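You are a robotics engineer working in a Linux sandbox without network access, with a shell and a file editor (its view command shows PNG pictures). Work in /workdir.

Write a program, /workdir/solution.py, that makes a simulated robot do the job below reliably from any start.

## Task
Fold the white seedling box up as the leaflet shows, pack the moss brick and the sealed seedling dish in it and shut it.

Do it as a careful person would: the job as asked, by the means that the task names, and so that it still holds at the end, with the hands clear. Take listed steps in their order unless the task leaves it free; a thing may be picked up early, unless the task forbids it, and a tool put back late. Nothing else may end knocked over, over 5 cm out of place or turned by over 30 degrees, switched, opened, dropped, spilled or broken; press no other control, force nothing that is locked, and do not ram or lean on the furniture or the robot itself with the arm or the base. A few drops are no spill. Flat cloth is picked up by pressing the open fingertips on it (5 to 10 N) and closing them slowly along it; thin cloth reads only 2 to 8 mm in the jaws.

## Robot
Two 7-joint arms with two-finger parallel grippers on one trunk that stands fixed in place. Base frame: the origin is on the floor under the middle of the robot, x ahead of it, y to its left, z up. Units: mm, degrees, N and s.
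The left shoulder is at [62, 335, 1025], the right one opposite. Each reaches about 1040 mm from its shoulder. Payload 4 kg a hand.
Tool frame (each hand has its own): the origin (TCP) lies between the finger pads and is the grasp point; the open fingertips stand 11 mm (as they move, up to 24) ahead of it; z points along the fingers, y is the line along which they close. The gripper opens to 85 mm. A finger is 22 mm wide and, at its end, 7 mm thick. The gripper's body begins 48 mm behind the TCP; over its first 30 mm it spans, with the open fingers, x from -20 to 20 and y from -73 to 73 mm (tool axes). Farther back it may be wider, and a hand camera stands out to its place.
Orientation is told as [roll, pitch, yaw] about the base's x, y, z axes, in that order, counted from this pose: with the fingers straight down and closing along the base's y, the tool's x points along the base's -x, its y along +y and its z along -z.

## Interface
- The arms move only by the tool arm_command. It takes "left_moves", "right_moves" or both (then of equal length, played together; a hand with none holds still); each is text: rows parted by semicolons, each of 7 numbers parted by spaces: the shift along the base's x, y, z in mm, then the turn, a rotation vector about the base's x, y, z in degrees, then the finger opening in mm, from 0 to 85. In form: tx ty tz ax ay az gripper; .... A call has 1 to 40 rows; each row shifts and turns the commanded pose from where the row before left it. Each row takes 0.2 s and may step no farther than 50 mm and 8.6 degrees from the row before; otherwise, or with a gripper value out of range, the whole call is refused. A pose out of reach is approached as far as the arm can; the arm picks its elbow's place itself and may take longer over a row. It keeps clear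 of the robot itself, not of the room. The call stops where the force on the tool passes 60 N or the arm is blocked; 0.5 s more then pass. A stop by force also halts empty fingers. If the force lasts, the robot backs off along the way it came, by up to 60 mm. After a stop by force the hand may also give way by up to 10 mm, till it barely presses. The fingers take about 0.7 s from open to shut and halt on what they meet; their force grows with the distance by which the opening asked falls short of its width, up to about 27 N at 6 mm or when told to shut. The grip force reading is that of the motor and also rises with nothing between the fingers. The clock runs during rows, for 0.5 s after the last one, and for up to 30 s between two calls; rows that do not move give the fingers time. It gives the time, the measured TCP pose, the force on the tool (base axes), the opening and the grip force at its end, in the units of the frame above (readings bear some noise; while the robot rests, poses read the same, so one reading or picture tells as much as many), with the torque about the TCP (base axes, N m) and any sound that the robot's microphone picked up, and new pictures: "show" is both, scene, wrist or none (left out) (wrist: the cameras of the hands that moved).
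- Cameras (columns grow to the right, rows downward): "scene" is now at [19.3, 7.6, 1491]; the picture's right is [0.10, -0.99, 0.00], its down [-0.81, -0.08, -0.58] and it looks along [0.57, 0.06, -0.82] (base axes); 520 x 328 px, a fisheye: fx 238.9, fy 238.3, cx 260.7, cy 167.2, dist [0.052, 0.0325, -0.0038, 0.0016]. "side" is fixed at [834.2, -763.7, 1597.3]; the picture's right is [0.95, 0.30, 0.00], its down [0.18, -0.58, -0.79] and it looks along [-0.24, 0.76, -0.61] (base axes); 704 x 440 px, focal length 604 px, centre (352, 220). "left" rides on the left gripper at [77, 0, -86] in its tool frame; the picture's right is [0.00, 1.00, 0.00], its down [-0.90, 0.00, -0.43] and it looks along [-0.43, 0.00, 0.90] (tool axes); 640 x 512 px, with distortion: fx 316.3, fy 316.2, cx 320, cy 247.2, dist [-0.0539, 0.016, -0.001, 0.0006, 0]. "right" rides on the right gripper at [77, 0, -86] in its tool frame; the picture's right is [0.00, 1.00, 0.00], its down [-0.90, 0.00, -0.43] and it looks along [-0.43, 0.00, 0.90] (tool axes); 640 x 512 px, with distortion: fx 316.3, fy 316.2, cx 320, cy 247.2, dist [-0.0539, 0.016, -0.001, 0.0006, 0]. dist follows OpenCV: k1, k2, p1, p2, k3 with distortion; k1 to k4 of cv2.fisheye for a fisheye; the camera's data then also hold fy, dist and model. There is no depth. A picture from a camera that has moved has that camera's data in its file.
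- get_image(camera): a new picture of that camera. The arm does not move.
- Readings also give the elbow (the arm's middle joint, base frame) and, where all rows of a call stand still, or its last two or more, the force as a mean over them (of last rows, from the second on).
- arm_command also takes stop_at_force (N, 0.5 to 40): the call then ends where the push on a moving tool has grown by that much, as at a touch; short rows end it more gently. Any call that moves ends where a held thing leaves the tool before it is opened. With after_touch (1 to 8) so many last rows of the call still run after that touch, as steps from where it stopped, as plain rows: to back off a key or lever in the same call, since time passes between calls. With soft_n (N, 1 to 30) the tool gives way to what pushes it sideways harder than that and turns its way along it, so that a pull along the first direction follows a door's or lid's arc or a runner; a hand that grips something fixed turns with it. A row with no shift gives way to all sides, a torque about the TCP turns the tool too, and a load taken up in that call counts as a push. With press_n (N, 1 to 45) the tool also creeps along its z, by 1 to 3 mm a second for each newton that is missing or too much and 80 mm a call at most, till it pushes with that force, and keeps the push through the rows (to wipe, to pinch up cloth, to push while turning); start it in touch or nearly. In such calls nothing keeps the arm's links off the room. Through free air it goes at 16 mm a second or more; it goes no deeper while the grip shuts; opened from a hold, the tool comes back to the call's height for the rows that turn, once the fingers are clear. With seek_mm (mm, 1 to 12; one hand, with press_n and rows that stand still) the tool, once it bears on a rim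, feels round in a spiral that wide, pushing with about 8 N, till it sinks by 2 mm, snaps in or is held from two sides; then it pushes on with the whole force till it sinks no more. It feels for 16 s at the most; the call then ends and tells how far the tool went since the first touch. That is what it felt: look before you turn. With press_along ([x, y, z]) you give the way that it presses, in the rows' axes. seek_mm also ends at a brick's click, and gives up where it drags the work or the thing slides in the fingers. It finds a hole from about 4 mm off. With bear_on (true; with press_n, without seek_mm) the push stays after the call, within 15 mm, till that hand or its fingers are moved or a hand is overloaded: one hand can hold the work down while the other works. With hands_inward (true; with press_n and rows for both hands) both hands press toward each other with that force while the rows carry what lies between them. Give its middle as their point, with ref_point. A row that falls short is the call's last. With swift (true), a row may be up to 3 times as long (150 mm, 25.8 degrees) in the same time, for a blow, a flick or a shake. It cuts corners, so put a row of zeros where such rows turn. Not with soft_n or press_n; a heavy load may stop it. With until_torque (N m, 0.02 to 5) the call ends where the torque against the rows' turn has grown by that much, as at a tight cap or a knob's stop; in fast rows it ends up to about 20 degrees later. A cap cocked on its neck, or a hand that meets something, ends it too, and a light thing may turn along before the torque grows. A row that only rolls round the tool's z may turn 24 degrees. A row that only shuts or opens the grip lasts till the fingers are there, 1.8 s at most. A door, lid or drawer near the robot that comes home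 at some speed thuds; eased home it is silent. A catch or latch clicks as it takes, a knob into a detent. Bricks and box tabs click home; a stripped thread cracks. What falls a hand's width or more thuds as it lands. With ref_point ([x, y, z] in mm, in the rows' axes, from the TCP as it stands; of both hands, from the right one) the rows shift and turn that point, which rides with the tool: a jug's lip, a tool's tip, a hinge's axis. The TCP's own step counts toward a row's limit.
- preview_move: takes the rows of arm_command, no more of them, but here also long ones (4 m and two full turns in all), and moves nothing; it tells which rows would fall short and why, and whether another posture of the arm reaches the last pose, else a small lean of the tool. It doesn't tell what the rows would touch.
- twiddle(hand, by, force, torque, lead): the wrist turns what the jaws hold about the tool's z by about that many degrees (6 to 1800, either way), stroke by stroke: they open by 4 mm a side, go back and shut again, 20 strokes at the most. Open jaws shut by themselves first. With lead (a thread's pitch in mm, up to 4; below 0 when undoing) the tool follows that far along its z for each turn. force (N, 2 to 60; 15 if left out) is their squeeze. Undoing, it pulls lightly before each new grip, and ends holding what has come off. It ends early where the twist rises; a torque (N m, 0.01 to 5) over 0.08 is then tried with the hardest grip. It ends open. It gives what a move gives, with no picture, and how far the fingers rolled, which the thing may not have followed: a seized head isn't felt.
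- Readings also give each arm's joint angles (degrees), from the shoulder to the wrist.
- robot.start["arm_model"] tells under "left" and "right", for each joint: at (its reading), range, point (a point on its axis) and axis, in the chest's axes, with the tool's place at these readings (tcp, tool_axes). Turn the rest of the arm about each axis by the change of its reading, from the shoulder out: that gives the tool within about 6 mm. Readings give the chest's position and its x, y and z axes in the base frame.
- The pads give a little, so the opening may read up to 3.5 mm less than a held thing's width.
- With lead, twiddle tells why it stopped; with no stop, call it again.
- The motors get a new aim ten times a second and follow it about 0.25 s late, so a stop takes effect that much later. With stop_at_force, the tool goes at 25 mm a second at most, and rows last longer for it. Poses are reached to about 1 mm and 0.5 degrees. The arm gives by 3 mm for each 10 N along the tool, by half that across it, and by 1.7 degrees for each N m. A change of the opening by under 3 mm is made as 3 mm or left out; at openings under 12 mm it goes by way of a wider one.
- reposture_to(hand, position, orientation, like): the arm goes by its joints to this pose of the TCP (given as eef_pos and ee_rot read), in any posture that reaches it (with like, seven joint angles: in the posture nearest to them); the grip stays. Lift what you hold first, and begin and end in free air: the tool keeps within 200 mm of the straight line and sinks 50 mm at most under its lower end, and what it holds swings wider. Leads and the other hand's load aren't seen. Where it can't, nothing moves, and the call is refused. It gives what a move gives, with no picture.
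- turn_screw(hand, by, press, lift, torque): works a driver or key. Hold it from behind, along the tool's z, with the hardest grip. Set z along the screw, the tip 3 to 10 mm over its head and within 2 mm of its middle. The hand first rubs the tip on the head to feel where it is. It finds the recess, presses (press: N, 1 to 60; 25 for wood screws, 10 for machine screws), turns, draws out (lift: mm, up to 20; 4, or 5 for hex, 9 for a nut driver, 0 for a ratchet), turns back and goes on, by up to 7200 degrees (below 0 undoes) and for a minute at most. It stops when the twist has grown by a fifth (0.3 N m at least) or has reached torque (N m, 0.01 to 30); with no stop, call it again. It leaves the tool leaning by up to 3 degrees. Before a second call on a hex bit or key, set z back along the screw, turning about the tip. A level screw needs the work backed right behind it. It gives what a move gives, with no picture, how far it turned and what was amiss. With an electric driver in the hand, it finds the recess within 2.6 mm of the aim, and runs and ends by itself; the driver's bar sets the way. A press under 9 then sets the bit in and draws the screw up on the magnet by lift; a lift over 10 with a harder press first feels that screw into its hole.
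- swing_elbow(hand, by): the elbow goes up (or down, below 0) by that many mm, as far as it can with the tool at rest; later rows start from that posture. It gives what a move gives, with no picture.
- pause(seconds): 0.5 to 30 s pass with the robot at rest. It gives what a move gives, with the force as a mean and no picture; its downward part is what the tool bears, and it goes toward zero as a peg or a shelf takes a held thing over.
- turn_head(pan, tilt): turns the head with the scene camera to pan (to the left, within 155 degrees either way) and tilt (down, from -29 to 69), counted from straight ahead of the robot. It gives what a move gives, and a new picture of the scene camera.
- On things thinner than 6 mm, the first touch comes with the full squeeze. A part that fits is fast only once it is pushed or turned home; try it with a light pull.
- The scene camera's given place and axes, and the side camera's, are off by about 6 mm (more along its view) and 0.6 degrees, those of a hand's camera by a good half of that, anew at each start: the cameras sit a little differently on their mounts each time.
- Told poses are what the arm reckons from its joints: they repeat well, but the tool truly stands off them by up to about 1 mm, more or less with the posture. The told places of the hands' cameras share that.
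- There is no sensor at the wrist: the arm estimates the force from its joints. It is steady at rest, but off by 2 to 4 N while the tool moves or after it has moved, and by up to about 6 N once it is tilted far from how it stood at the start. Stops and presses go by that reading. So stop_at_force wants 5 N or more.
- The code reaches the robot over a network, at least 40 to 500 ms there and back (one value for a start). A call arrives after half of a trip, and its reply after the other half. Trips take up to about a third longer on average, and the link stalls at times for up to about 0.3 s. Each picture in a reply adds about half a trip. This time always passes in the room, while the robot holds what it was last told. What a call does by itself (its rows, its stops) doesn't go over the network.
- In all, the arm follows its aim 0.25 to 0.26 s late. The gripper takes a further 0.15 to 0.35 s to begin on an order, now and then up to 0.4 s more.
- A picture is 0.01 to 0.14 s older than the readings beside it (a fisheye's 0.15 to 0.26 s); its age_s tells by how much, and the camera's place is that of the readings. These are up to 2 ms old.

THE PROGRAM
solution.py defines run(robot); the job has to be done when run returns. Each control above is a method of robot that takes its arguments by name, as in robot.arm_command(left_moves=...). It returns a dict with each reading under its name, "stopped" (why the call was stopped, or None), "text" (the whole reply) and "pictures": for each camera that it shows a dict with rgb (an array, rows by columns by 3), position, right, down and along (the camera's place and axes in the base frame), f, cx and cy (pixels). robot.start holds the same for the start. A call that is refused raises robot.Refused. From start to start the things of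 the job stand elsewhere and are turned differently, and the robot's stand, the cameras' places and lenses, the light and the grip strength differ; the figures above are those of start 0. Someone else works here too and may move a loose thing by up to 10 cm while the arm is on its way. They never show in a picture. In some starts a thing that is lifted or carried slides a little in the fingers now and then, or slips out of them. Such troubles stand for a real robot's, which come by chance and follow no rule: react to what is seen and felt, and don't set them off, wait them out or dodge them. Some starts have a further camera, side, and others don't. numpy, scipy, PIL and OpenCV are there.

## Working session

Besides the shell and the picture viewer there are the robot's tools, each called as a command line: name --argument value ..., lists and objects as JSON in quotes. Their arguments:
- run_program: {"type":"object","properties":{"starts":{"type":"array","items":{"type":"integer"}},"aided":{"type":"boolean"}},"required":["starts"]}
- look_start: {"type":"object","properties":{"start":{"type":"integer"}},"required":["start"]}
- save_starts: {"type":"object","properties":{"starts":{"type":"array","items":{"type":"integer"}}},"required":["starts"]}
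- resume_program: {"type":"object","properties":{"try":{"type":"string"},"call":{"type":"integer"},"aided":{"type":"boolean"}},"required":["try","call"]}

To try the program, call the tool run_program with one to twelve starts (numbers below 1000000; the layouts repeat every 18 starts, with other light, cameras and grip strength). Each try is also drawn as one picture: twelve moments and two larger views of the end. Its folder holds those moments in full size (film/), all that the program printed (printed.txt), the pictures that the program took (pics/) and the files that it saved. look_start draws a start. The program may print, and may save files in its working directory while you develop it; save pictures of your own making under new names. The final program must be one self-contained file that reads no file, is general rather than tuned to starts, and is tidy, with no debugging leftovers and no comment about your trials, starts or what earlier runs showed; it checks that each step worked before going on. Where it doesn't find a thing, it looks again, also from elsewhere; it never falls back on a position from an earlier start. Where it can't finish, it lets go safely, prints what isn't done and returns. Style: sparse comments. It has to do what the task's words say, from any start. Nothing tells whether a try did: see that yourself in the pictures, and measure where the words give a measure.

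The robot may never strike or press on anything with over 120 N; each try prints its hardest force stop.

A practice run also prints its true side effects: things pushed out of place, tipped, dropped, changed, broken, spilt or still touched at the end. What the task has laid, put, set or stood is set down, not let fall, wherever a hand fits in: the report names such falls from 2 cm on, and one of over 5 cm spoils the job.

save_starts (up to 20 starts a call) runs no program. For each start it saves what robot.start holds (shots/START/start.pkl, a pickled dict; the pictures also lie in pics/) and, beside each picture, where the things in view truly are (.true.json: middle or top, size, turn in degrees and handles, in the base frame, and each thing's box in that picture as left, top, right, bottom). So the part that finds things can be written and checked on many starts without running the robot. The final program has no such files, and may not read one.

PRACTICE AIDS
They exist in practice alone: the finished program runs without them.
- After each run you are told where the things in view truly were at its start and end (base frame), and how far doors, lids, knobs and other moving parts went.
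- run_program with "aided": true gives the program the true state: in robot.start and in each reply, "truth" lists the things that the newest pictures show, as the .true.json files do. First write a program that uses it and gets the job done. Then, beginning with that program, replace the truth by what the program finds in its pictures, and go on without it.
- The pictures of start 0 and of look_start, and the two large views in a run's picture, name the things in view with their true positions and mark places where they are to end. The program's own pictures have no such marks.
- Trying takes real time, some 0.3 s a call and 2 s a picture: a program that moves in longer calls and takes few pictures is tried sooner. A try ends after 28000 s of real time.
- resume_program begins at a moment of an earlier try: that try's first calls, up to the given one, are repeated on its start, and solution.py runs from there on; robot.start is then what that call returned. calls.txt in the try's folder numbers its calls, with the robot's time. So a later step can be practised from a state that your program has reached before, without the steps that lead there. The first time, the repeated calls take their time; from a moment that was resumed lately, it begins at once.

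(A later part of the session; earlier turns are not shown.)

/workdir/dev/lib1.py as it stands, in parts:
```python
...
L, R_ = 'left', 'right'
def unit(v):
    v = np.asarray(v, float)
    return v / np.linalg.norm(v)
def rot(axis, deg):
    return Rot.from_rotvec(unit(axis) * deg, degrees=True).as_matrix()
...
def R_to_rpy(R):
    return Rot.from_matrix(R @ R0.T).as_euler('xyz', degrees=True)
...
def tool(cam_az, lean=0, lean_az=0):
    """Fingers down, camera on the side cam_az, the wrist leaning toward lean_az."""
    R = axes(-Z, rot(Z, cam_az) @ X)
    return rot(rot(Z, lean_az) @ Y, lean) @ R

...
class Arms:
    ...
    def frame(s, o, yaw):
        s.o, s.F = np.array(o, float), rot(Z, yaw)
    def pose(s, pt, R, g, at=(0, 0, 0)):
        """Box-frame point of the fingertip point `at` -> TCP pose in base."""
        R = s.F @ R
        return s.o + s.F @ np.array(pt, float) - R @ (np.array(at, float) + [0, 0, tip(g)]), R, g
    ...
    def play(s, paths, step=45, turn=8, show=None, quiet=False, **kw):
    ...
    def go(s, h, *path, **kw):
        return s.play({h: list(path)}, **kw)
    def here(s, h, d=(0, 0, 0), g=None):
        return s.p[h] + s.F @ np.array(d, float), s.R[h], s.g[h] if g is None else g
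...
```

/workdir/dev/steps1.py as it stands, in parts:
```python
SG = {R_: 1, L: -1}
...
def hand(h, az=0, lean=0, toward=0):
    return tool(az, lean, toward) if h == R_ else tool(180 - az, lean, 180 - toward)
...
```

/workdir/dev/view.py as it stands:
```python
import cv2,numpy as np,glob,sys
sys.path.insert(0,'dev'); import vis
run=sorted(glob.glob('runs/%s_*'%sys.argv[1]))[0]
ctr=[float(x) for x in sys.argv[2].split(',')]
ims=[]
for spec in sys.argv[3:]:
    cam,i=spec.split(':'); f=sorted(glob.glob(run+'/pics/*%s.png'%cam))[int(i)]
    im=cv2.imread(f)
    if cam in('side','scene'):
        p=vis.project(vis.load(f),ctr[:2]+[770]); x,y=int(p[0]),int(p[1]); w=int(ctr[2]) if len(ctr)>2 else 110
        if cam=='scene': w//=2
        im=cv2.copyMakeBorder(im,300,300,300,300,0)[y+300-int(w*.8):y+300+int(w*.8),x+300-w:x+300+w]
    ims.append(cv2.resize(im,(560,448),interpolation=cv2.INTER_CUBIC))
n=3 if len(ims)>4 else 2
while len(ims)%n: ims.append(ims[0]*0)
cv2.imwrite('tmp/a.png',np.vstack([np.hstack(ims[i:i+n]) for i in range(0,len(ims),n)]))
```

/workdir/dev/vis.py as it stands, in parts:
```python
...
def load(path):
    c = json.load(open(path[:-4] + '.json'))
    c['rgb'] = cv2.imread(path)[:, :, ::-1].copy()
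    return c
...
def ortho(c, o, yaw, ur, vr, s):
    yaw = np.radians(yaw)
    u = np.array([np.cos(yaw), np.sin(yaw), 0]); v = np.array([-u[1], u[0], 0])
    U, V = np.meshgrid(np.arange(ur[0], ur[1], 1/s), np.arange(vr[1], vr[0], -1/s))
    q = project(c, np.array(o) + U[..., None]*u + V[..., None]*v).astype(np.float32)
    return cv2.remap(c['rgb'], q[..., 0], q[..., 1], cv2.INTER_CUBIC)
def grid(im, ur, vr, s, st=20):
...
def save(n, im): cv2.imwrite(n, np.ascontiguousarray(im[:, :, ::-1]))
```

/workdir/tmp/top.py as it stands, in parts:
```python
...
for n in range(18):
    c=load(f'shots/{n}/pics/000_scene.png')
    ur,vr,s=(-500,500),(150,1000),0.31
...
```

resume_program --try "runs/054_start13" --call 268 --aided true

```text
start 13: the program ran to its end; ended at 386 s after 36 calls; force stops 0; side effects: none; picture: runs/055_start13/film.png
truly, at the start (base frame, mm): white seedling box middle [478.0, 129.0, 741.0], turned -78.0 degrees; moss brick middle [712.0, -54.0, 748.0], turned 27.0 degrees; white seedling box inside top [479.0, 129.0, 743.0], turned -78.0 degrees; sealed seedling dish middle [546.0, -74.0, 748.0], turned 115.0 degrees; white seedling box right side middle [500.0, 24.0, 741.0], turned to 0.0 degrees (shut 90.0, open 0.0); red vent plug middle [728.0, -170.0, 750.0], turned 135.0 degrees; white seedling box right front ear middle [413.0, 6.0, 741.0], turned to -0.0 degrees (shut 90.0, open 0.0); white seedling box left side middle [456.0, 234.0, 741.0], turned to 0.0 degrees (shut 90.0, open 0.0); white seedling box right back ear middle [584.0, 42.0, 741.0], turned to 0.0 degrees (shut 90.0, open 0.0); white seedling box left back ear middle [541.0, 251.0, 741.0], turned to 0.0 degrees (shut 90.0, open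 0.0); white seedling box left front ear middle [369.0, 216.0, 741.0], turned to -0.0 degrees (shut 90.0, open 0.0); white seedling box back wall middle [563.0, 147.0, 741.0], turned to -0.0 degrees (shut 90.0, open 0.0); red vent plug middle [774.0, -216.0, 750.0], turned 135.0 degrees; white seedling box left lid wing middle [626.0, 259.0, 741.0], turned to 0.0 degrees (shut 90.0, open 0.0); white seedling box front wall middle [392.0, 111.0, 741.0], turned to -0.0 degrees (shut 90.0, open 0.0); white seedling box right lid wing middle [666.0, 69.0, 741.0], turned to 0.0 degrees (shut 90.0, open 0.0)
truly, at the end (base frame, mm): white seedling box middle [407.0, 95.0, 741.0], turned -79.0 degrees; moss brick middle [712.0, -54.0, 748.0], turned 27.0 degrees; white seedling box inside top [408.0, 95.0, 743.0], turned -79.0 degrees; sealed seedling dish middle [546.0, -74.0, 748.0], turned 115.0 degrees; white seedling box wall top middle [344.0, 82.0, 783.0], turned to 80.8 degrees (shut 90.0, open 0.0); white seedling box back wall middle [473.0, 108.0, 762.0], turned to 87.0 degrees (shut 90.0, open 0.0); white seedling box lid flap middle [352.0, 84.0, 764.0], turned to 85.3 degrees (shut 90.0, open 0.0); white seedling box inner wall middle [348.0, 83.0, 763.0], turned to 98.0 degrees (shut 90.0, open 0.0); white seedling box front wall middle [341.0, 82.0, 762.0], turned to 89.3 degrees (shut 90.0, open 0.0); white seedling box lid middle [414.0, 96.0, 781.0], turned to 94.2 degrees (shut 90.0, open 0.0); white seedling box left back ear middle [456.0, 170.0, 762.0], turned to 89.6 degrees (shut 90.0, open 0.0); white seedling box right lid wing middle [428.0, 16.0, 766.0], turned to 90.5 degrees (shut 90.0, open 0.0); white seedling box right side middle [424.0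, 10.0, 762.0], turned to 89.2 degrees (shut 90.0, open 0.0); white seedling box left lid wing middle [395.0, 176.0, 766.0], turned to 90.0 degrees (shut 90.0, open 0.0); white seedling box left side middle [389.0, 180.0, 762.0], turned to 89.2 degrees (shut 90.0, open 0.0); box leaflet middle [816.0, 303.0, 873.0], turned -58.0 degrees
truly, parts that move: white seedling box right side turns from 90 (shut) to 0 (open) degrees: 0 at the start, 0 to 89.2 on the way, 89.2 at the end; white seedling box right front ear turns from 90 (shut) to 0 (open) degrees: -0 at the start, -0 to -0 on the way, -0 at the end; white seedling box left side turns from 90 (shut) to 0 (open) degrees: 0 at the start, 0 to 89.2 on the way, 89.2 at the end; white seedling box right back ear turns from 90 (shut) to 0 (open) degrees: 0 at the start, 0 to 92 on the way, 89.3 at the end; white seedling box left back ear turns from 90 (shut) to 0 (open) degrees: 0 at the start, 0 to 92.2 on the way, 89.6 at the end; white seedling box left front ear turns from 90 (shut) to 0 (open) degrees: -0 at the start, -0 to -0 on the way, -0 at the end; white seedling box back wall turns from 90 (shut) to 0 (open) degrees: -0 at the start, -0 to 90.7 on the way, 87 at the end; white seedling box left lid wing turns from 90 (shut) to 0 (open) degrees: 0 at the start, 0 to 90.6 on the way, 90 at the end
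[-45.3 -26.7 121.8] [1.  1.6 0.5]   T ([409.0, 96.0, 742.0], -78.0, 0) BACK 91 FRONT 89 INNER 98 Lbe 92 Lw 91 Ls 88 LID 49 FLAP 47 Rbe 92 Rw 91 Rs 89 TOP 81
[ 34.8 -59.2 112.9] [ 0.6 -0.4  3.3]   T ([412.0, 96.0, 741.0], -78.0, 0) LID 51 FLAP 52
[211.8, 255.1, 1410.1] [18.0, 78.0, 1121.1]
[-0.4 78.6 29.8] [ 0.5  3.1 -2.5]   T ([409.0, 96.0, 741.0], -78.0, 0) LID 50 FLAP 59
[ 35.3 -63.9  98.1] [ 1.  -2.9  4.7]   T ([409.0, 95.0, 741.0], -78.0, 0) LID 55 FLAP 72
[ 35.5 -65.6  83. ] [ 1.5 -3.8  4.2]   T ([409.0, 95.0, 741.0], -78.0, 0) LID 62 FLAP 83
[ 35.3 -66.3  67.7] [ 0.6 -4.6  3.4]   T ([410.0, 96.0, 741.0], -78.0, 0) BACK 89 LID 69 FLAP 91
[ 35.  -66.2  58. ] [ 1.1 -5.2  2.8]   T ([410.0, 96.0, 741.0], -78.0, 0) LID 74 FLAP 94
[ 35.1 -66.5  50.4] [ 0.4 -5.2  3.6]   T ([410.0, 96.0, 742.0], -78.0, 0) BACK 88 LID 78 FLAP 95
[ 35.6 -67.2  45.9] [ 1.  -5.4  3. ]   T ([409.0, 95.0, 742.0], -78.0, 0) LID 80
[ 35.1 -73.8  45.9] [0.7 0.3 0.1]   T ([405.0, 95.0, 741.0], -79.0, 0) BACK 86 Lbe 89 LID 82 FLAP 90 Rbe 89
[ 20.9 -44.7  44.3] [ 2.3 -0.3  3.5]   T ([407.0, 95.0, 741.0], -79.0, 0) BACK 87 LID 93 FLAP 86
[ 21.  -45.   41.6] [ 2.2 -0.1  4.1]   T ([407.0, 95.0, 741.0], -79.0, 0) LID 94 FLAP 85
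[ 20.9 -65.  120.5] [ 0.9 -0.6 -1.1]   T ([407.0, 95.0, 741.0], -79.0, 0) 
[ 20.9 -65.  120.5] [ 0.9 -0.6 -1.1]   T ([407.0, 95.0, 741.0], -79.0, 0)
```

```bash
cd /workdir && python3 dev/view.py 055 410,95,100 side:3 side:6 side:9 side:-1
```

```text
(no output)
```

View /workdir/tmp/a.png

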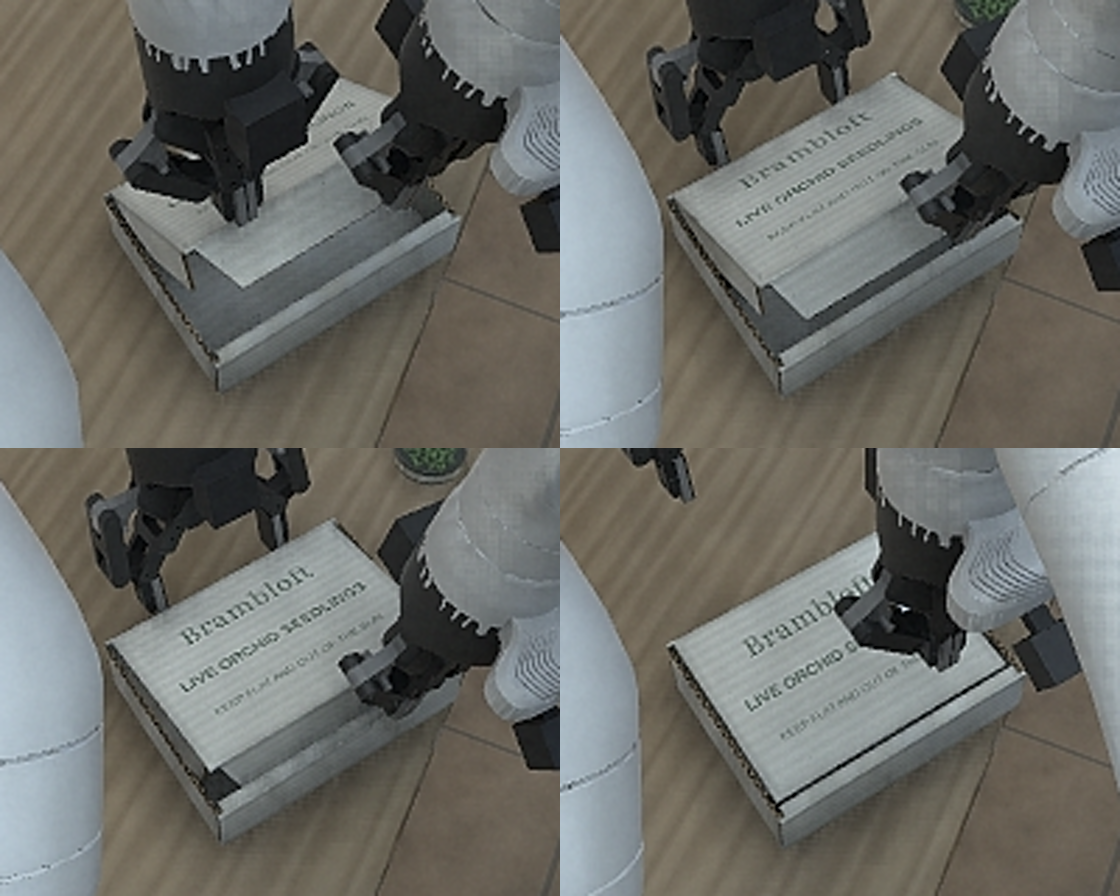

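```bash
cd /workdir && cat > tmp/lay.py <<'E'
import json,glob,pickle,numpy as np
for n in range(18):
    T={}
    for f in glob.glob(f'shots/{n}/pics/*.true.json'):
        for t in json.load(open(f))['things']:
            if 'centre' in t and not t['name'].startswith('white seedling box '): T[(t['name'],tuple(t['centre'][:2]))]=t
    s=pickle.load(open(f'shots/{n}/start.pkl','rb'))
    g=lambda nm:[t for k,t in T.items() if k[0]==nm]
    b=g('white seedling box')[0]; l=g('box leaflet')[0]
    f=lambda t:'%d,%d,%d'%(*t['centre'][:2],t['yaw'])
    print(n,'box',f(b),'z',b['centre'][2],'leaf',f(l),'brick',f(g('moss brick')[0]),'dish',f(g('sealed seedling dish')[0]),'head',s['head pan, tilt'],'chest',np.round(s['chest position']),list(s['pictures'])[3:], b['size'], g('moss brick')[0]['size'])
    if n==0: print({k[0]:t['size'] for k,t in T.items()})
E
python3 tmp/lay.py; python3 -c "
import pickle
s=pickle.load(open('/workdir/shots/0/start.pkl','rb')); print(s['arm_model']['right']); print(list(s))"
```

```text
0 box 496,175,-43 z 741.0 leaf 812,407,-49 brick 679,54,31 dish 606,-26,-105 head [5.8, 54.7] chest [  -0.   -0. 1025.] ['side'] [173.0, 133.0, 3.0] [75.0, 48.0, 17.0]
{'white seedling box': [173.0, 133.0, 3.0], 'moss brick': [75.0, 48.0, 17.0], 'sealed seedling dish': [54.0, 54.0, 17.0], 'box leaflet': [420.0, 193.0, 265.0]}
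{'at': [13.81, 24.52, -27.95, 80.77, 11.49, 77.52, 137.91], 'range': [[-175.0, 175.0], [-126.0, 126.0], [-175.0, 175.0], [2.0, 145.0], [-175.0, 175.0], [-117.0, 117.0], [-175.0, 175.0]], 'point': [[60.0, -330.0, -128.4], [61.3, -335.2, 0.0], [147.6, -320.6, 191.4], [228.4, -294.9, 384.0], [375.4, -153.6, 340.3], [452.1, -84.2, 317.4], [452.0, -84.0, 149.9]], 'axis': [[0.0, 0.0, 1.0], [-0.2388, 0.9711, 0.0], [-0.4031, -0.0991, -0.9098], [-0.625, 0.756, 0.1945], [-0.7245, -0.6546, 0.2159], [-0.6704, 0.742, 0.0], [-0.0001, -0.0001, 1.0]], 'slides': [False, False, False, False, False, False, False], 'tcp': [452.0, -84.0, 7.9], 'tool_axes': [[-1.0, -0.0001, -0.0001], [-0.0001, 1.0, 0.0001], [0.0001, 0.0001, -1.0]]}
['stopped', 'text', 'clock', 'left_eef_pos', 'left_ee_rot', 'left_ft_force', 'left_moment', 'left_grip_width', 'left_gripper_force', 'left_joint angles', 'left_elbow', 'right_eef_pos', 'right_ee_rot', 'right_ft_force', 'right_moment', 'right_grip_width', 'right_gripper_force', 'right_joint angles', 'right_elbow', 'chest position', 'chest axes', 'head pan, tilt', 'pictures', 'arm_model']Traceback (most recent call last):
  File "/workdir/tmp/lay.py", line 9, in <module>
    b=g('white seedling box')[0]; l=g('box leaflet')[0]
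                                    ~~~~~~~~~~~~~~~~^^^
IndexError: list index out of range
```

```bash
cd /workdir && sed -i "s/l=g('box leaflet')\[0\]/l=(g('box leaflet')+[dict(centre=[0,0],yaw=0)])[0]/; s/, b\['size'\], g('moss brick')\[0\]\['size'\]//; s/'z',b\['centre'\]\[2\],//; s/'chest',np.round(s\['chest position'\]),//" tmp/lay.py && python3 tmp/lay.py; cat > tmp/top2.py <<'E'
import sys; sys.path.insert(0,'dev')
from vis import *
ims=[]
for n in [int(a) for a in sys.argv[1:]]:
    c=load(f'shots/{n}/pics/000_scene.png')
    ur,vr,s=(-650,600),(100,1100),0.4
    im=ortho(c,(0,0,740),-90,ur,vr,s).copy()
    im=grid(im,ur,vr,s,100)
    cv2.putText(im,str(n),(30,36),0,0.8,(255,255,0),2)
    ims.append(im)
save('tmp/a.png',np.vstack([np.hstack(ims[i:i+3]) for i in range(0,len(ims),3)]))
E
python3 tmp/top2.py 1 4 6 12 2 16
```

```text
0 box 496,175,-43 leaf 812,407,-49 brick 679,54,31 dish 606,-26,-105 head [5.8, 54.7] ['side']
{'white seedling box': [173.0, 133.0, 3.0], 'moss brick': [75.0, 48.0, 17.0], 'sealed seedling dish': [54.0, 54.0, 17.0], 'box leaflet': [420.0, 193.0, 265.0]}
1 box 604,85,77 leaf 0,0,0 brick 793,-36,-151 dish 669,-187,-65 head [4.0, 43.2] ['side']
2 box 450,-210,-100 leaf 0,0,0 brick 593,-421,22 dish 388,-416,162 head [-48.0, 37.0] ['side']
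3 box 434,136,-75 leaf 0,0,0 brick 615,-51,-32 dish 743,52,-26 head [40.6, 43.6] ['side']
4 box 535,-4,-8 leaf 0,0,0 brick 497,-197,-144 dish 643,-217,85 head [24.7, 60.7] ['side']
5 box 435,-34,-76 leaf 836,197,-50 brick 709,-110,-62 dish 599,-234,-164 head [-9.9, 59.4] ['side']
6 box 493,127,106 leaf 0,0,0 brick 702,-97,62 dish 393,-163,-93 head [30.6, 68.8] ['side']
7 box 413,76,-58 leaf 754,353,-47 brick 501,-96,-133 dish 567,-169,-145 head [-5.2, 60.6] ['side']
8 box 419,98,-78 leaf 0,0,0 brick 743,23,-45 dish 652,-47,-108 head [12.0, 56.7] ['side']
9 box 417,98,-89 leaf 0,0,0 brick 580,-98,123 dish 346,-94,104 head [13.4, 68.8] ['side']
10 box 423,139,-52 leaf 761,435,-45 brick 631,66,148 dish 501,-56,-82 head [2.1, 57.9] ['side']
11 box 498,238,-63 leaf 771,498,-45 brick 588,35,18 dish 785,162,-120 head [19.4, 30.2] ['side']
12 box 451,204,-21 leaf 803,404,-54 brick 694,-1,154 dish 716,113,-140 head [42.0, 38.6] ['side']
13 box 478,129,-78 leaf 0,0,0 brick 712,-54,27 dish 546,-74,115 head [2.4, 55.2] ['side']
14 box 516,142,-24 leaf 0,0,0 brick 737,76,40 dish 606,-87,-21 head [9.0, 46.4] ['side']
15 box 420,136,-107 leaf 0,0,0 brick 512,-129,-8 dish 668,-117,83 head [33.9, 43.5] ['side']
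16 box 383,-232,-115 leaf 0,0,0 brick 332,-479,49 dish 600,-475,46 head [-40.6, 60.7] ['side']
17 box 589,48,-42 leaf 0,0,0 brick 714,-130,172 dish 581,-163,-62 head [-15.4, 40.3] ['side']
```

View /workdir/tmp/a.png

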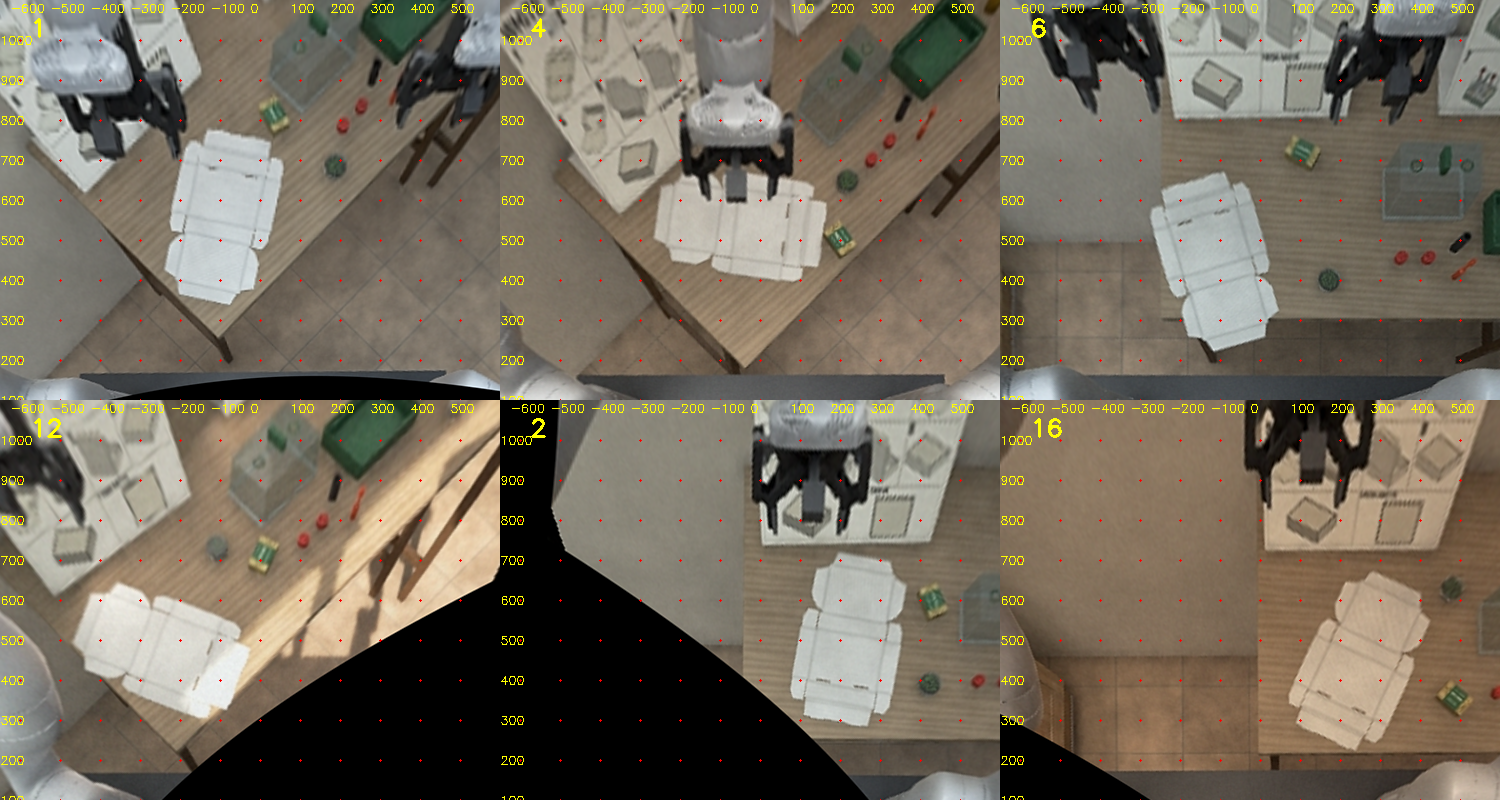

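```bash
cd /workdir && cat > dev/kin.py <<'E'

class Arm:
    def __init__(s, m, chest, side):
        s.q0 = np.array(m['at']); s.lim = np.array(m['range']); s.side = side
        s.pt = np.array(m['point']) + chest; s.ax = np.array(m['axis'])
        s.tcp = np.array(m['tcp']) + chest; s.R = np.array(m['tool_axes']).T
    def fk(s, q):
        R, t, P, A = np.eye(3), np.zeros(3), [], []
        for p, a, d in zip(s.pt, s.ax, q - s.q0):
            P.append(R @ p + t); A.append(R @ a)
            Q = rot(a, d)
            t = t + R @ (p - Q @ p); R = R @ Q
        return R @ s.tcp + t, R @ s.R, np.array(P), np.array(A)
    def swivel(s, q):
        P = s.fk(q)[2]
        n = unit(P[5] - P[1]); up = unit(Z - n[2] * n); out = s.side * np.cross(up, n)
        e = P[3] - P[1]
        return np.degrees(np.arctan2(e @ out, e @ up))
    def ik(s, p, R, sw, q):
        q = np.array(q, float)
        for i in range(60):
            p1, R1, P, A = s.fk(q)
            w = s.swivel(q)
            e = np.r_[(p - p1) / 300, Rot.from_matrix(R @ R1.T).as_rotvec(), np.radians(sw - w)]
            if np.abs(e).max() < 1e-3: break
            J = np.vstack([np.cross(A, p1 - P).T / 300, A.T, [(s.swivel(q + 0.1 * d) - w) * 10 if k < 4 else 0 for k, d in enumerate(np.eye(7))]])
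            dq = np.degrees(J.T @ np.linalg.solve(J @ J.T + 1e-3 * np.eye(7), e))
            q += dq * min(1, 20 / np.abs(dq).max())
        return q, np.abs(e).max()
E
cat dev/lib1.py dev/steps1.py dev/kin.py - > solution.py <<'E'
def run(robot):
    A = Arms(robot)
    K = {h: Arm(robot.start['arm_model'][h], np.array(robot.start['chest position']), -SG[h]) for h in SG}
    A.frame([470, 100, 900], -80)
    q = lambda h: np.array(A.last[h + '_joint angles'])
    def say(t):
        print(t, *['%s sw %.0f %s' % (h[0], K[h].swivel(q(h)), q(h).round()) for h in SG])
    say('start')
    A.play({h: [A.pose([SG[h] * 170, -20, 60], hand(h, az), 0) for az in (270, 180, 90, 0)] for h in SG}, quiet=True)
    say('az0')
    A.frame([470, 100, 790], -80)
    A.play({h: [A.pose([SG[h] * 170, -20, 60], hand(h, 0), 0)] for h in SG}, quiet=True)
    say('low')
    for h in SG:
        k, e = K[h].ik(A.p[h], A.R[h], 35, q(h))
        A.last = robot.reposture_to(hand=h, position=list(A.p[h]), orientation=list(R_to_rpy(A.R[h])), like=list(k))
        print(k, e, A.last['clock'])
    say('swung')
    for i in range(2):
        A.play({h: [A.pose([SG[h] * 100, 180, 20], hand(h, 0, 20), 0)] for h in SG}, quiet=True); say('far')
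        A.play({R_: [A.pose([0, -165, 20], tool(90, 20, 270), 0)], L: [A.pose([0, 5, 20], tool(90, 30, 90), 0)]}, quiet=True); say('pry')
        A.play({h: [A.pose([SG[h] * 60, 0, 20], hand(h, 0, 22), 0)] for h in SG}, quiet=True); say('mid')
    A.go(L, A.pose([-150, 200, 100], tool(90), 0), quiet=True)
    A.go(R_, *[A.pose([86, -35, 100], tool(az, 0), 0) for az in (90, 180, 270)], A.pose([86, -35, 0], tool(270, 25, 270), 0), quiet=True); say('pinch')
    A.go(R_, *[A.here(R_)] * 20, quiet=True); say('still')
E
```

```text
(no output)
```

run_program --starts '[13]' --aided true

```text
start 13: the program ran to its end; ended at 52 s after 13 calls; force stops 0; side effects: none; picture: runs/056_start13/film.png
truly, at the start (base frame, mm): white seedling box middle [478.0, 129.0, 741.0], turned -78.0 degrees; moss brick middle [712.0, -54.0, 748.0], turned 27.0 degrees; white seedling box inside top [479.0, 129.0, 743.0], turned -78.0 degrees; sealed seedling dish middle [546.0, -74.0, 748.0], turned 115.0 degrees; white seedling box right side middle [500.0, 24.0, 741.0], turned to 0.0 degrees (shut 90.0, open 0.0); red vent plug middle [728.0, -170.0, 750.0], turned 135.0 degrees; white seedling box right front ear middle [413.0, 6.0, 741.0], turned to -0.0 degrees (shut 90.0, open 0.0); white seedling box left side middle [456.0, 234.0, 741.0], turned to 0.0 degrees (shut 90.0, open 0.0); white seedling box right back ear middle [584.0, 42.0, 741.0], turned to 0.0 degrees (shut 90.0, open 0.0); white seedling box left back ear middle [541.0, 251.0, 741.0], turned to 0.0 degrees (shut 90.0, open 0.0); white seedling box left front ear middle [369.0, 216.0, 741.0], turned to -0.0 degrees (shut 90.0, open 0.0); white seedling box back wall middle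 [563.0, 147.0, 741.0], turned to -0.0 degrees (shut 90.0, open 0.0); red vent plug middle [774.0, -216.0, 750.0], turned 135.0 degrees; white seedling box left lid wing middle [626.0, 259.0, 741.0], turned to 0.0 degrees (shut 90.0, open 0.0); white seedling box front wall middle [392.0, 111.0, 741.0], turned to -0.0 degrees (shut 90.0, open 0.0); white seedling box right lid wing middle [666.0, 69.0, 741.0], turned to 0.0 degrees (shut 90.0, open 0.0)
truly, at the end (base frame, mm): white seedling box middle [478.0, 129.0, 741.0], turned -78.0 degrees; moss brick middle [712.0, -54.0, 748.0], turned 27.0 degrees; white seedling box inside top [479.0, 129.0, 743.0], turned -78.0 degrees; sealed seedling dish middle [546.0, -74.0, 748.0], turned 115.0 degrees; white seedling box right front ear middle [413.0, 6.0, 741.0], turned to -0.0 degrees (shut 90.0, open 0.0); white seedling box right side middle [500.0, 24.0, 741.0], turned to 0.0 degrees (shut 90.0, open 0.0); white seedling box front wall middle [392.0, 111.0, 741.0], turned to -0.0 degrees (shut 90.0, open 0.0); white seedling box wall top middle [369.0, 106.0, 741.0], turned to -0.0 degrees (shut 90.0, open 0.0); white seedling box inner wall middle [346.0, 102.0, 741.0], turned to 0.0 degrees (shut 90.0, open 0.0); white seedling box right back ear middle [584.0, 42.0, 741.0], turned to 0.0 degrees (shut 90.0, open 0.0); white seedling box left lid wing middle [626.0, 259.0, 741.0], turned to 0.0 degrees (shut 90.0, open 0.0); box leaflet middle [816.0, 303.0, 873.0], turned -58.0 degrees; white seedling box back wall middle [563.0, 147.0, 741.0], turned to -0.0 degrees (shut 90.0, open 0.0); white seedling box left back ear middle [541.0, 251.0, 741.0], turned to 0.0 degrees (shut 90.0, open 0.0); white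 seedling box lid middle [643.0, 163.0, 741.0], turned to -0.0 degrees (shut 90.0, open 0.0); white seedling box lid flap middle [719.0, 179.0, 741.0], turned to 0.0 degrees (shut 90.0, open 0.0)
truly, parts that move: white seedling box right side turns from 90 (shut) to 0 (open) degrees: 0 at the start, 0 to 0 on the way, 0 at the end; white seedling box right front ear turns from 90 (shut) to 0 (open) degrees: -0 at the start, -0 to -0 on the way, -0 at the end; white seedling box left side turns from 90 (shut) to 0 (open) degrees: 0 at the start, 0 to 0 on the way, 0 at the end; white seedling box right back ear turns from 90 (shut) to 0 (open) degrees: 0 at the start, 0 to 0 on the way, 0 at the end; white seedling box left back ear turns from 90 (shut) to 0 (open) degrees: 0 at the start, 0 to 0 on the way, 0 at the end; white seedling box left front ear turns from 90 (shut) to 0 (open) degrees: -0 at the start, -0 to -0 on the way, -0 at the end; white seedling box back wall turns from 90 (shut) to 0 (open) degrees: -0 at the start, -0 to -0 on the way, -0 at the end; white seedling box left lid wing turns from 90 (shut) to 0 (open) degrees: 0 at the start, 0 to 0 on the way, 0 at the end
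start r sw 23 [ -4.  32. -40.  80.  20.  76. 143.] l sw 12 [-12.  18. -30.  83.   9.  81. 162.]
az0 r sw -10 [  45.   28.   21.   82.  -10.   71. -103.] l sw -3 [  20.   12.   12.  106.   -3.   63. -107.]
low r sw -11 [  43.   35.   19.   92.  -13.   55. -100.] l sw -4 [  18.   22.   11.  116.   -6.   43. -104.]
[   3.    45.1  -49.8   90.3   37.6   62.5 -142.4] 0.00014532458976077579 13.4
[ -31.9   36.7  -61.9  114.6   40.7   53.8 -151.4] 2.8917312592587527e-06 17.2
swung r sw 32 [   5.   44.  -46.   90.   35.   61. -140.] l sw 31 [ -29.   34.  -57.  114.   37.   52. -148.]
far r sw 48 [   8.   70.  -50.   44.   29.   70. -116.] l sw 50 [ -30.   61.  -59.   81.   36.   55. -127.]
pry r sw 31 [  39.   42.  -47.  112.   69.   52. -118.] l sw 68 [ -6.  75. -73.  65.  42.  95. -64.]
mid r sw 40 [   1.   54.  -51.   91.   30.   42. -135.] l sw 38 [ -30.   46.  -57.  116.   36.   29. -145.]
far r sw 48 [   8.   70.  -50.   44.   29.   71. -116.] l sw 48 [ -29.   60.  -57.   81.   35.   54. -126.]
pry r sw 32 [  38.   43.  -48.  111.   69.   54. -118.] l sw 67 [ -6.  74. -71.  65.  41.  94. -63.]
mid r sw 41 [   0.   54.  -52.   90.   30.   43. -135.] l sw 38 [ -30.   45.  -56.  116.   35.   29. -144.]
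pinch r sw 74 [  8.  73. -83. 112. 100.  86.  69.] l sw 59 [-22.  60. -69.  66.  54.  86. -47.]
still r sw 74 [  8.  73. -84. 112. 100.  86.  69.] l sw 59 [-22.  60. -69.  66.  54.  86. -47.]
```

```bash
cd /workdir && ls && ls dev && wc -l dev/*.py && cat dev/lib1.py
```

```text
dev
pics
runs
shots
solution.py
start0
tmp
kin.py
lib0.py
lib1.py
mk.sh
steps1.py
steps2.py
steps3.py
view.py
vis.py
   29 dev/kin.py
   50 dev/lib0.py
  129 dev/lib1.py
   69 dev/steps1.py
  105 dev/steps2.py
  286 dev/steps3.py
   16 dev/view.py
   37 dev/vis.py
  721 total
import numpy as np, cv2, json
from scipy.spatial.transform import Rotation as Rot
np.set_printoptions(precision=1, suppress=True, linewidth=200)

R0 = np.diag([-1.0, 1.0, -1.0])
CAM_T = np.array([77.0, 0.0, -86.0])
CAM_R = np.array([[0, 1, 0], [-0.902, 0, -0.432], [-0.432, 0, 0.902]]).T
X, Y, Z = np.eye(3)
L, R_ = 'left', 'right'

def unit(v):
    v = np.asarray(v, float)
    return v / np.linalg.norm(v)
def rot(axis, deg):
    return Rot.from_rotvec(unit(axis) * deg, degrees=True).as_matrix()
def rpy_to_R(rpy):
    return Rot.from_euler('xyz', rpy, degrees=True).as_matrix() @ R0
def R_to_rpy(R):
    return Rot.from_matrix(R @ R0.T).as_euler('xyz', degrees=True)
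def tip(g):
    return np.sqrt(57.5 ** 2 - (g / 2 - 5.5) ** 2) - 33
def axes(z, x):
    z = unit(z); x = unit(np.asarray(x, float) - np.dot(x, z) * z)
    return np.array([x, np.cross(z, x), z]).T
def tool(cam_az, lean=0, lean_az=0):
    """Fingers down, camera on the side cam_az, the wrist leaning toward lean_az."""
    R = axes(-Z, rot(Z, cam_az) @ X)
    return rot(rot(Z, lean_az) @ Y, lean) @ R

SHORT = {'back wall': 'BACK', 'front wall': 'FRONT', 'inner wall': 'INNER', 'wall top': 'TOP', 'lid': 'LID', 'lid flap': 'FLAP', 'left side': 'Ls', 'right side': 'Rs', 'left back ear': 'Lbe', 'right back ear': 'Rbe', 'left front ear': 'Lfe', 'right front ear': 'Rfe', 'left lid wing': 'Lw', 'right lid wing': 'Rw'}
KNOWN = ('stopped', 'text', 'clock', 'chest position', 'chest axes', 'head pan, tilt', 'truth', 'pictures')
class Arms:
    def __init__(s, robot):
        s.r = robot
        s.was = {}
        s.last = robot.start
        s.p, s.R, s.g = {}, {}, {}
        s.o, s.F = np.zeros(3), np.eye(3)
        for h in ('left', 'right'):
            s.sync(h)
            s.g[h] = min(85.0, s.last[h + '_grip_width'])
    def sync(s, h):
        s.p[h] = np.array(s.last[h + '_eef_pos'], float)
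        s.R[h] = rpy_to_R(s.last[h + '_ee_rot'])
    def frame(s, o, yaw):
        s.o, s.F = np.array(o, float), rot(Z, yaw)
    def pose(s, pt, R, g, at=(0, 0, 0)):
        """Box-frame point of the fingertip point `at` -> TCP pose in base."""
        R = s.F @ R
        return s.o + s.F @ np.array(pt, float) - R @ (np.array(at, float) + [0, 0, tip(g)]), R, g
    def where(s, h, at=(0, 0, 0)):
        R = rpy_to_R(s.last[h + '_ee_rot'])
        p = np.array(s.last[h + '_eef_pos']) + R @ (np.array(at, float) + [0, 0, tip(s.g[h])])
        return s.F.T @ (p - s.o)
    def force(s, h):
        return s.F.T @ np.array(s.last[h + '_ft_force'])
    def play(s, paths, step=45, turn=8, show=None, quiet=False, **kw):
        hs = list(paths)
        rows = {h: [] for h in hs}
        cur = {h: (s.p[h], s.R[h], s.g[h]) for h in hs}
        for k in range(max(len(paths[h]) for h in hs)):
            seg, n = {}, 1
            for h in hs:
                q = paths[h][min(k, len(paths[h]) - 1)]
                d = q[0] - cur[h][0]
                w = Rot.from_matrix(q[1] @ cur[h][1].T).as_rotvec(degrees=True)
                n = int(max(n, np.ceil(np.linalg.norm(d) / step - 1e-6), np.ceil(np.linalg.norm(w) / turn - 1e-6)))
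                seg[h] = d, w, cur[h][2], q[2]
                cur[h] = q
            for h in hs:
                d, w, g0, g1 = seg[h]
                rows[h] += [' '.join('%.3f' % v for v in [*(d / n), *(w / n), g1]) for i in range(n)]
        N = len(rows[hs[0]])
        for i in range(0, N, 40):
            a = {h + '_moves': ';'.join(rows[h][i:i + 40]) for h in hs}
            if show and i + 40 >= N: a['show'] = show
            s.last = s.r.arm_command(**a, **kw)
            for k in s.last:
                if k not in KNOWN and not k.startswith(('left', 'right')): print('   **', k, s.last[k])
            if s.last['stopped']: break
        for h in hs:
            s.p[h], s.R[h], s.g[h] = cur[h]
            err = s.F.T @ (np.array(s.last[h + '_eef_pos']) - s.p[h])
            if not quiet or s.last['stopped']:
                print(h, 't', s.last['clock'], 'tip', s.where(h), 'err', err, 'F', s.force(h), 'g', s.last[h + '_grip_width'], (s.last['stopped'] or '')[:70], s.last.get('sound', ''))
            if 'short' in s.last['text']: print('   !!', [l for l in s.last['text'].split('\n') if 'short' in l][0][:200])
            if s.last['stopped'] or np.linalg.norm(err) > 8 or 'press_n' in kw:
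                s.sync(h)
        return s.last
    def go(s, h, *path, **kw):
        return s.play({h: list(path)}, **kw)
    def here(s, h, d=(0, 0, 0), g=None):
        return s.p[h] + s.F @ np.array(d, float), s.R[h], s.g[h] if g is None else g
    def repost(s, h, q, like=None):
        kw = {} if like is None else dict(like=list(like))
        s.last = s.r.reposture_to(hand=h, position=list(q[0]), orientation=list(R_to_rpy(q[1])), **kw)
        s.sync(h)
        print('repost', h, s.last[h + '_joint angles'], s.last['stopped'])
    def cam_at(s, target, along, down, dist, g=85):
        along = unit(along); down = unit(down - np.dot(down, along) * along)
        Rc = np.array([np.cross(down, along), down, along]).T
        R = s.F @ Rot.from_matrix(Rc @ CAM_R.T).as_matrix()
        return s.o + s.F @ (np.array(target) - along * dist) - R @ CAM_T, R, g
    def truth(s, cam=None):
        r = s.r.get_image(camera=cam) if cam else s.last
        T = {t['name'].replace('white seedling box', '').strip(): t for t in r.get('truth', [])}
        b = T.get('')
        print('   T', (b['centre'], b['yaw'], b['tilt']) if b else '', ' '.join('%s %.0f' % (SHORT[k], t['now']) for k, t in sorted(T.items()) if 'now' in t and abs(t['now'] - s.was.get(k, 0)) > 0.9))
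        s.was.update({k: t['now'] for k, t in T.items() if 'now' in t and abs(t['now'] - s.was.get(k, 0)) > 0.9})
        return T

def true_box(r):
    b = [t for t in r['truth'] if t['name'] == 'white seedling box'][0]
    return [b['centre'][0], b['centre'][1], 740.0], b['yaw']

def nominal(h):
    return 1 if h == R_ else -1

def preview(A, h, *path):
    rows, cur = [], (A.p[h], A.R[h])
    for q in path:
        rows.append(' '.join('%.2f' % v for v in [*(q[0] - cur[0]), *Rot.from_matrix(q[1] @ cur[1].T).as_rotvec(degrees=True), q[2]]))
        cur = q
    return A.r.preview_move(**{h + '_moves': ';'.join(rows)})['text']

SHUT = np.array([[x, sy * y, z] for x in (-11, 11) for sy in (-1, 1) for y, z in ((7, 0), (13, -6))])
def corner(R, n):
    """The corner of the shut fingertips that first meets a face with outward normal n."""
    return SHUT[np.argmin(SHUT @ R.T @ n)]
```

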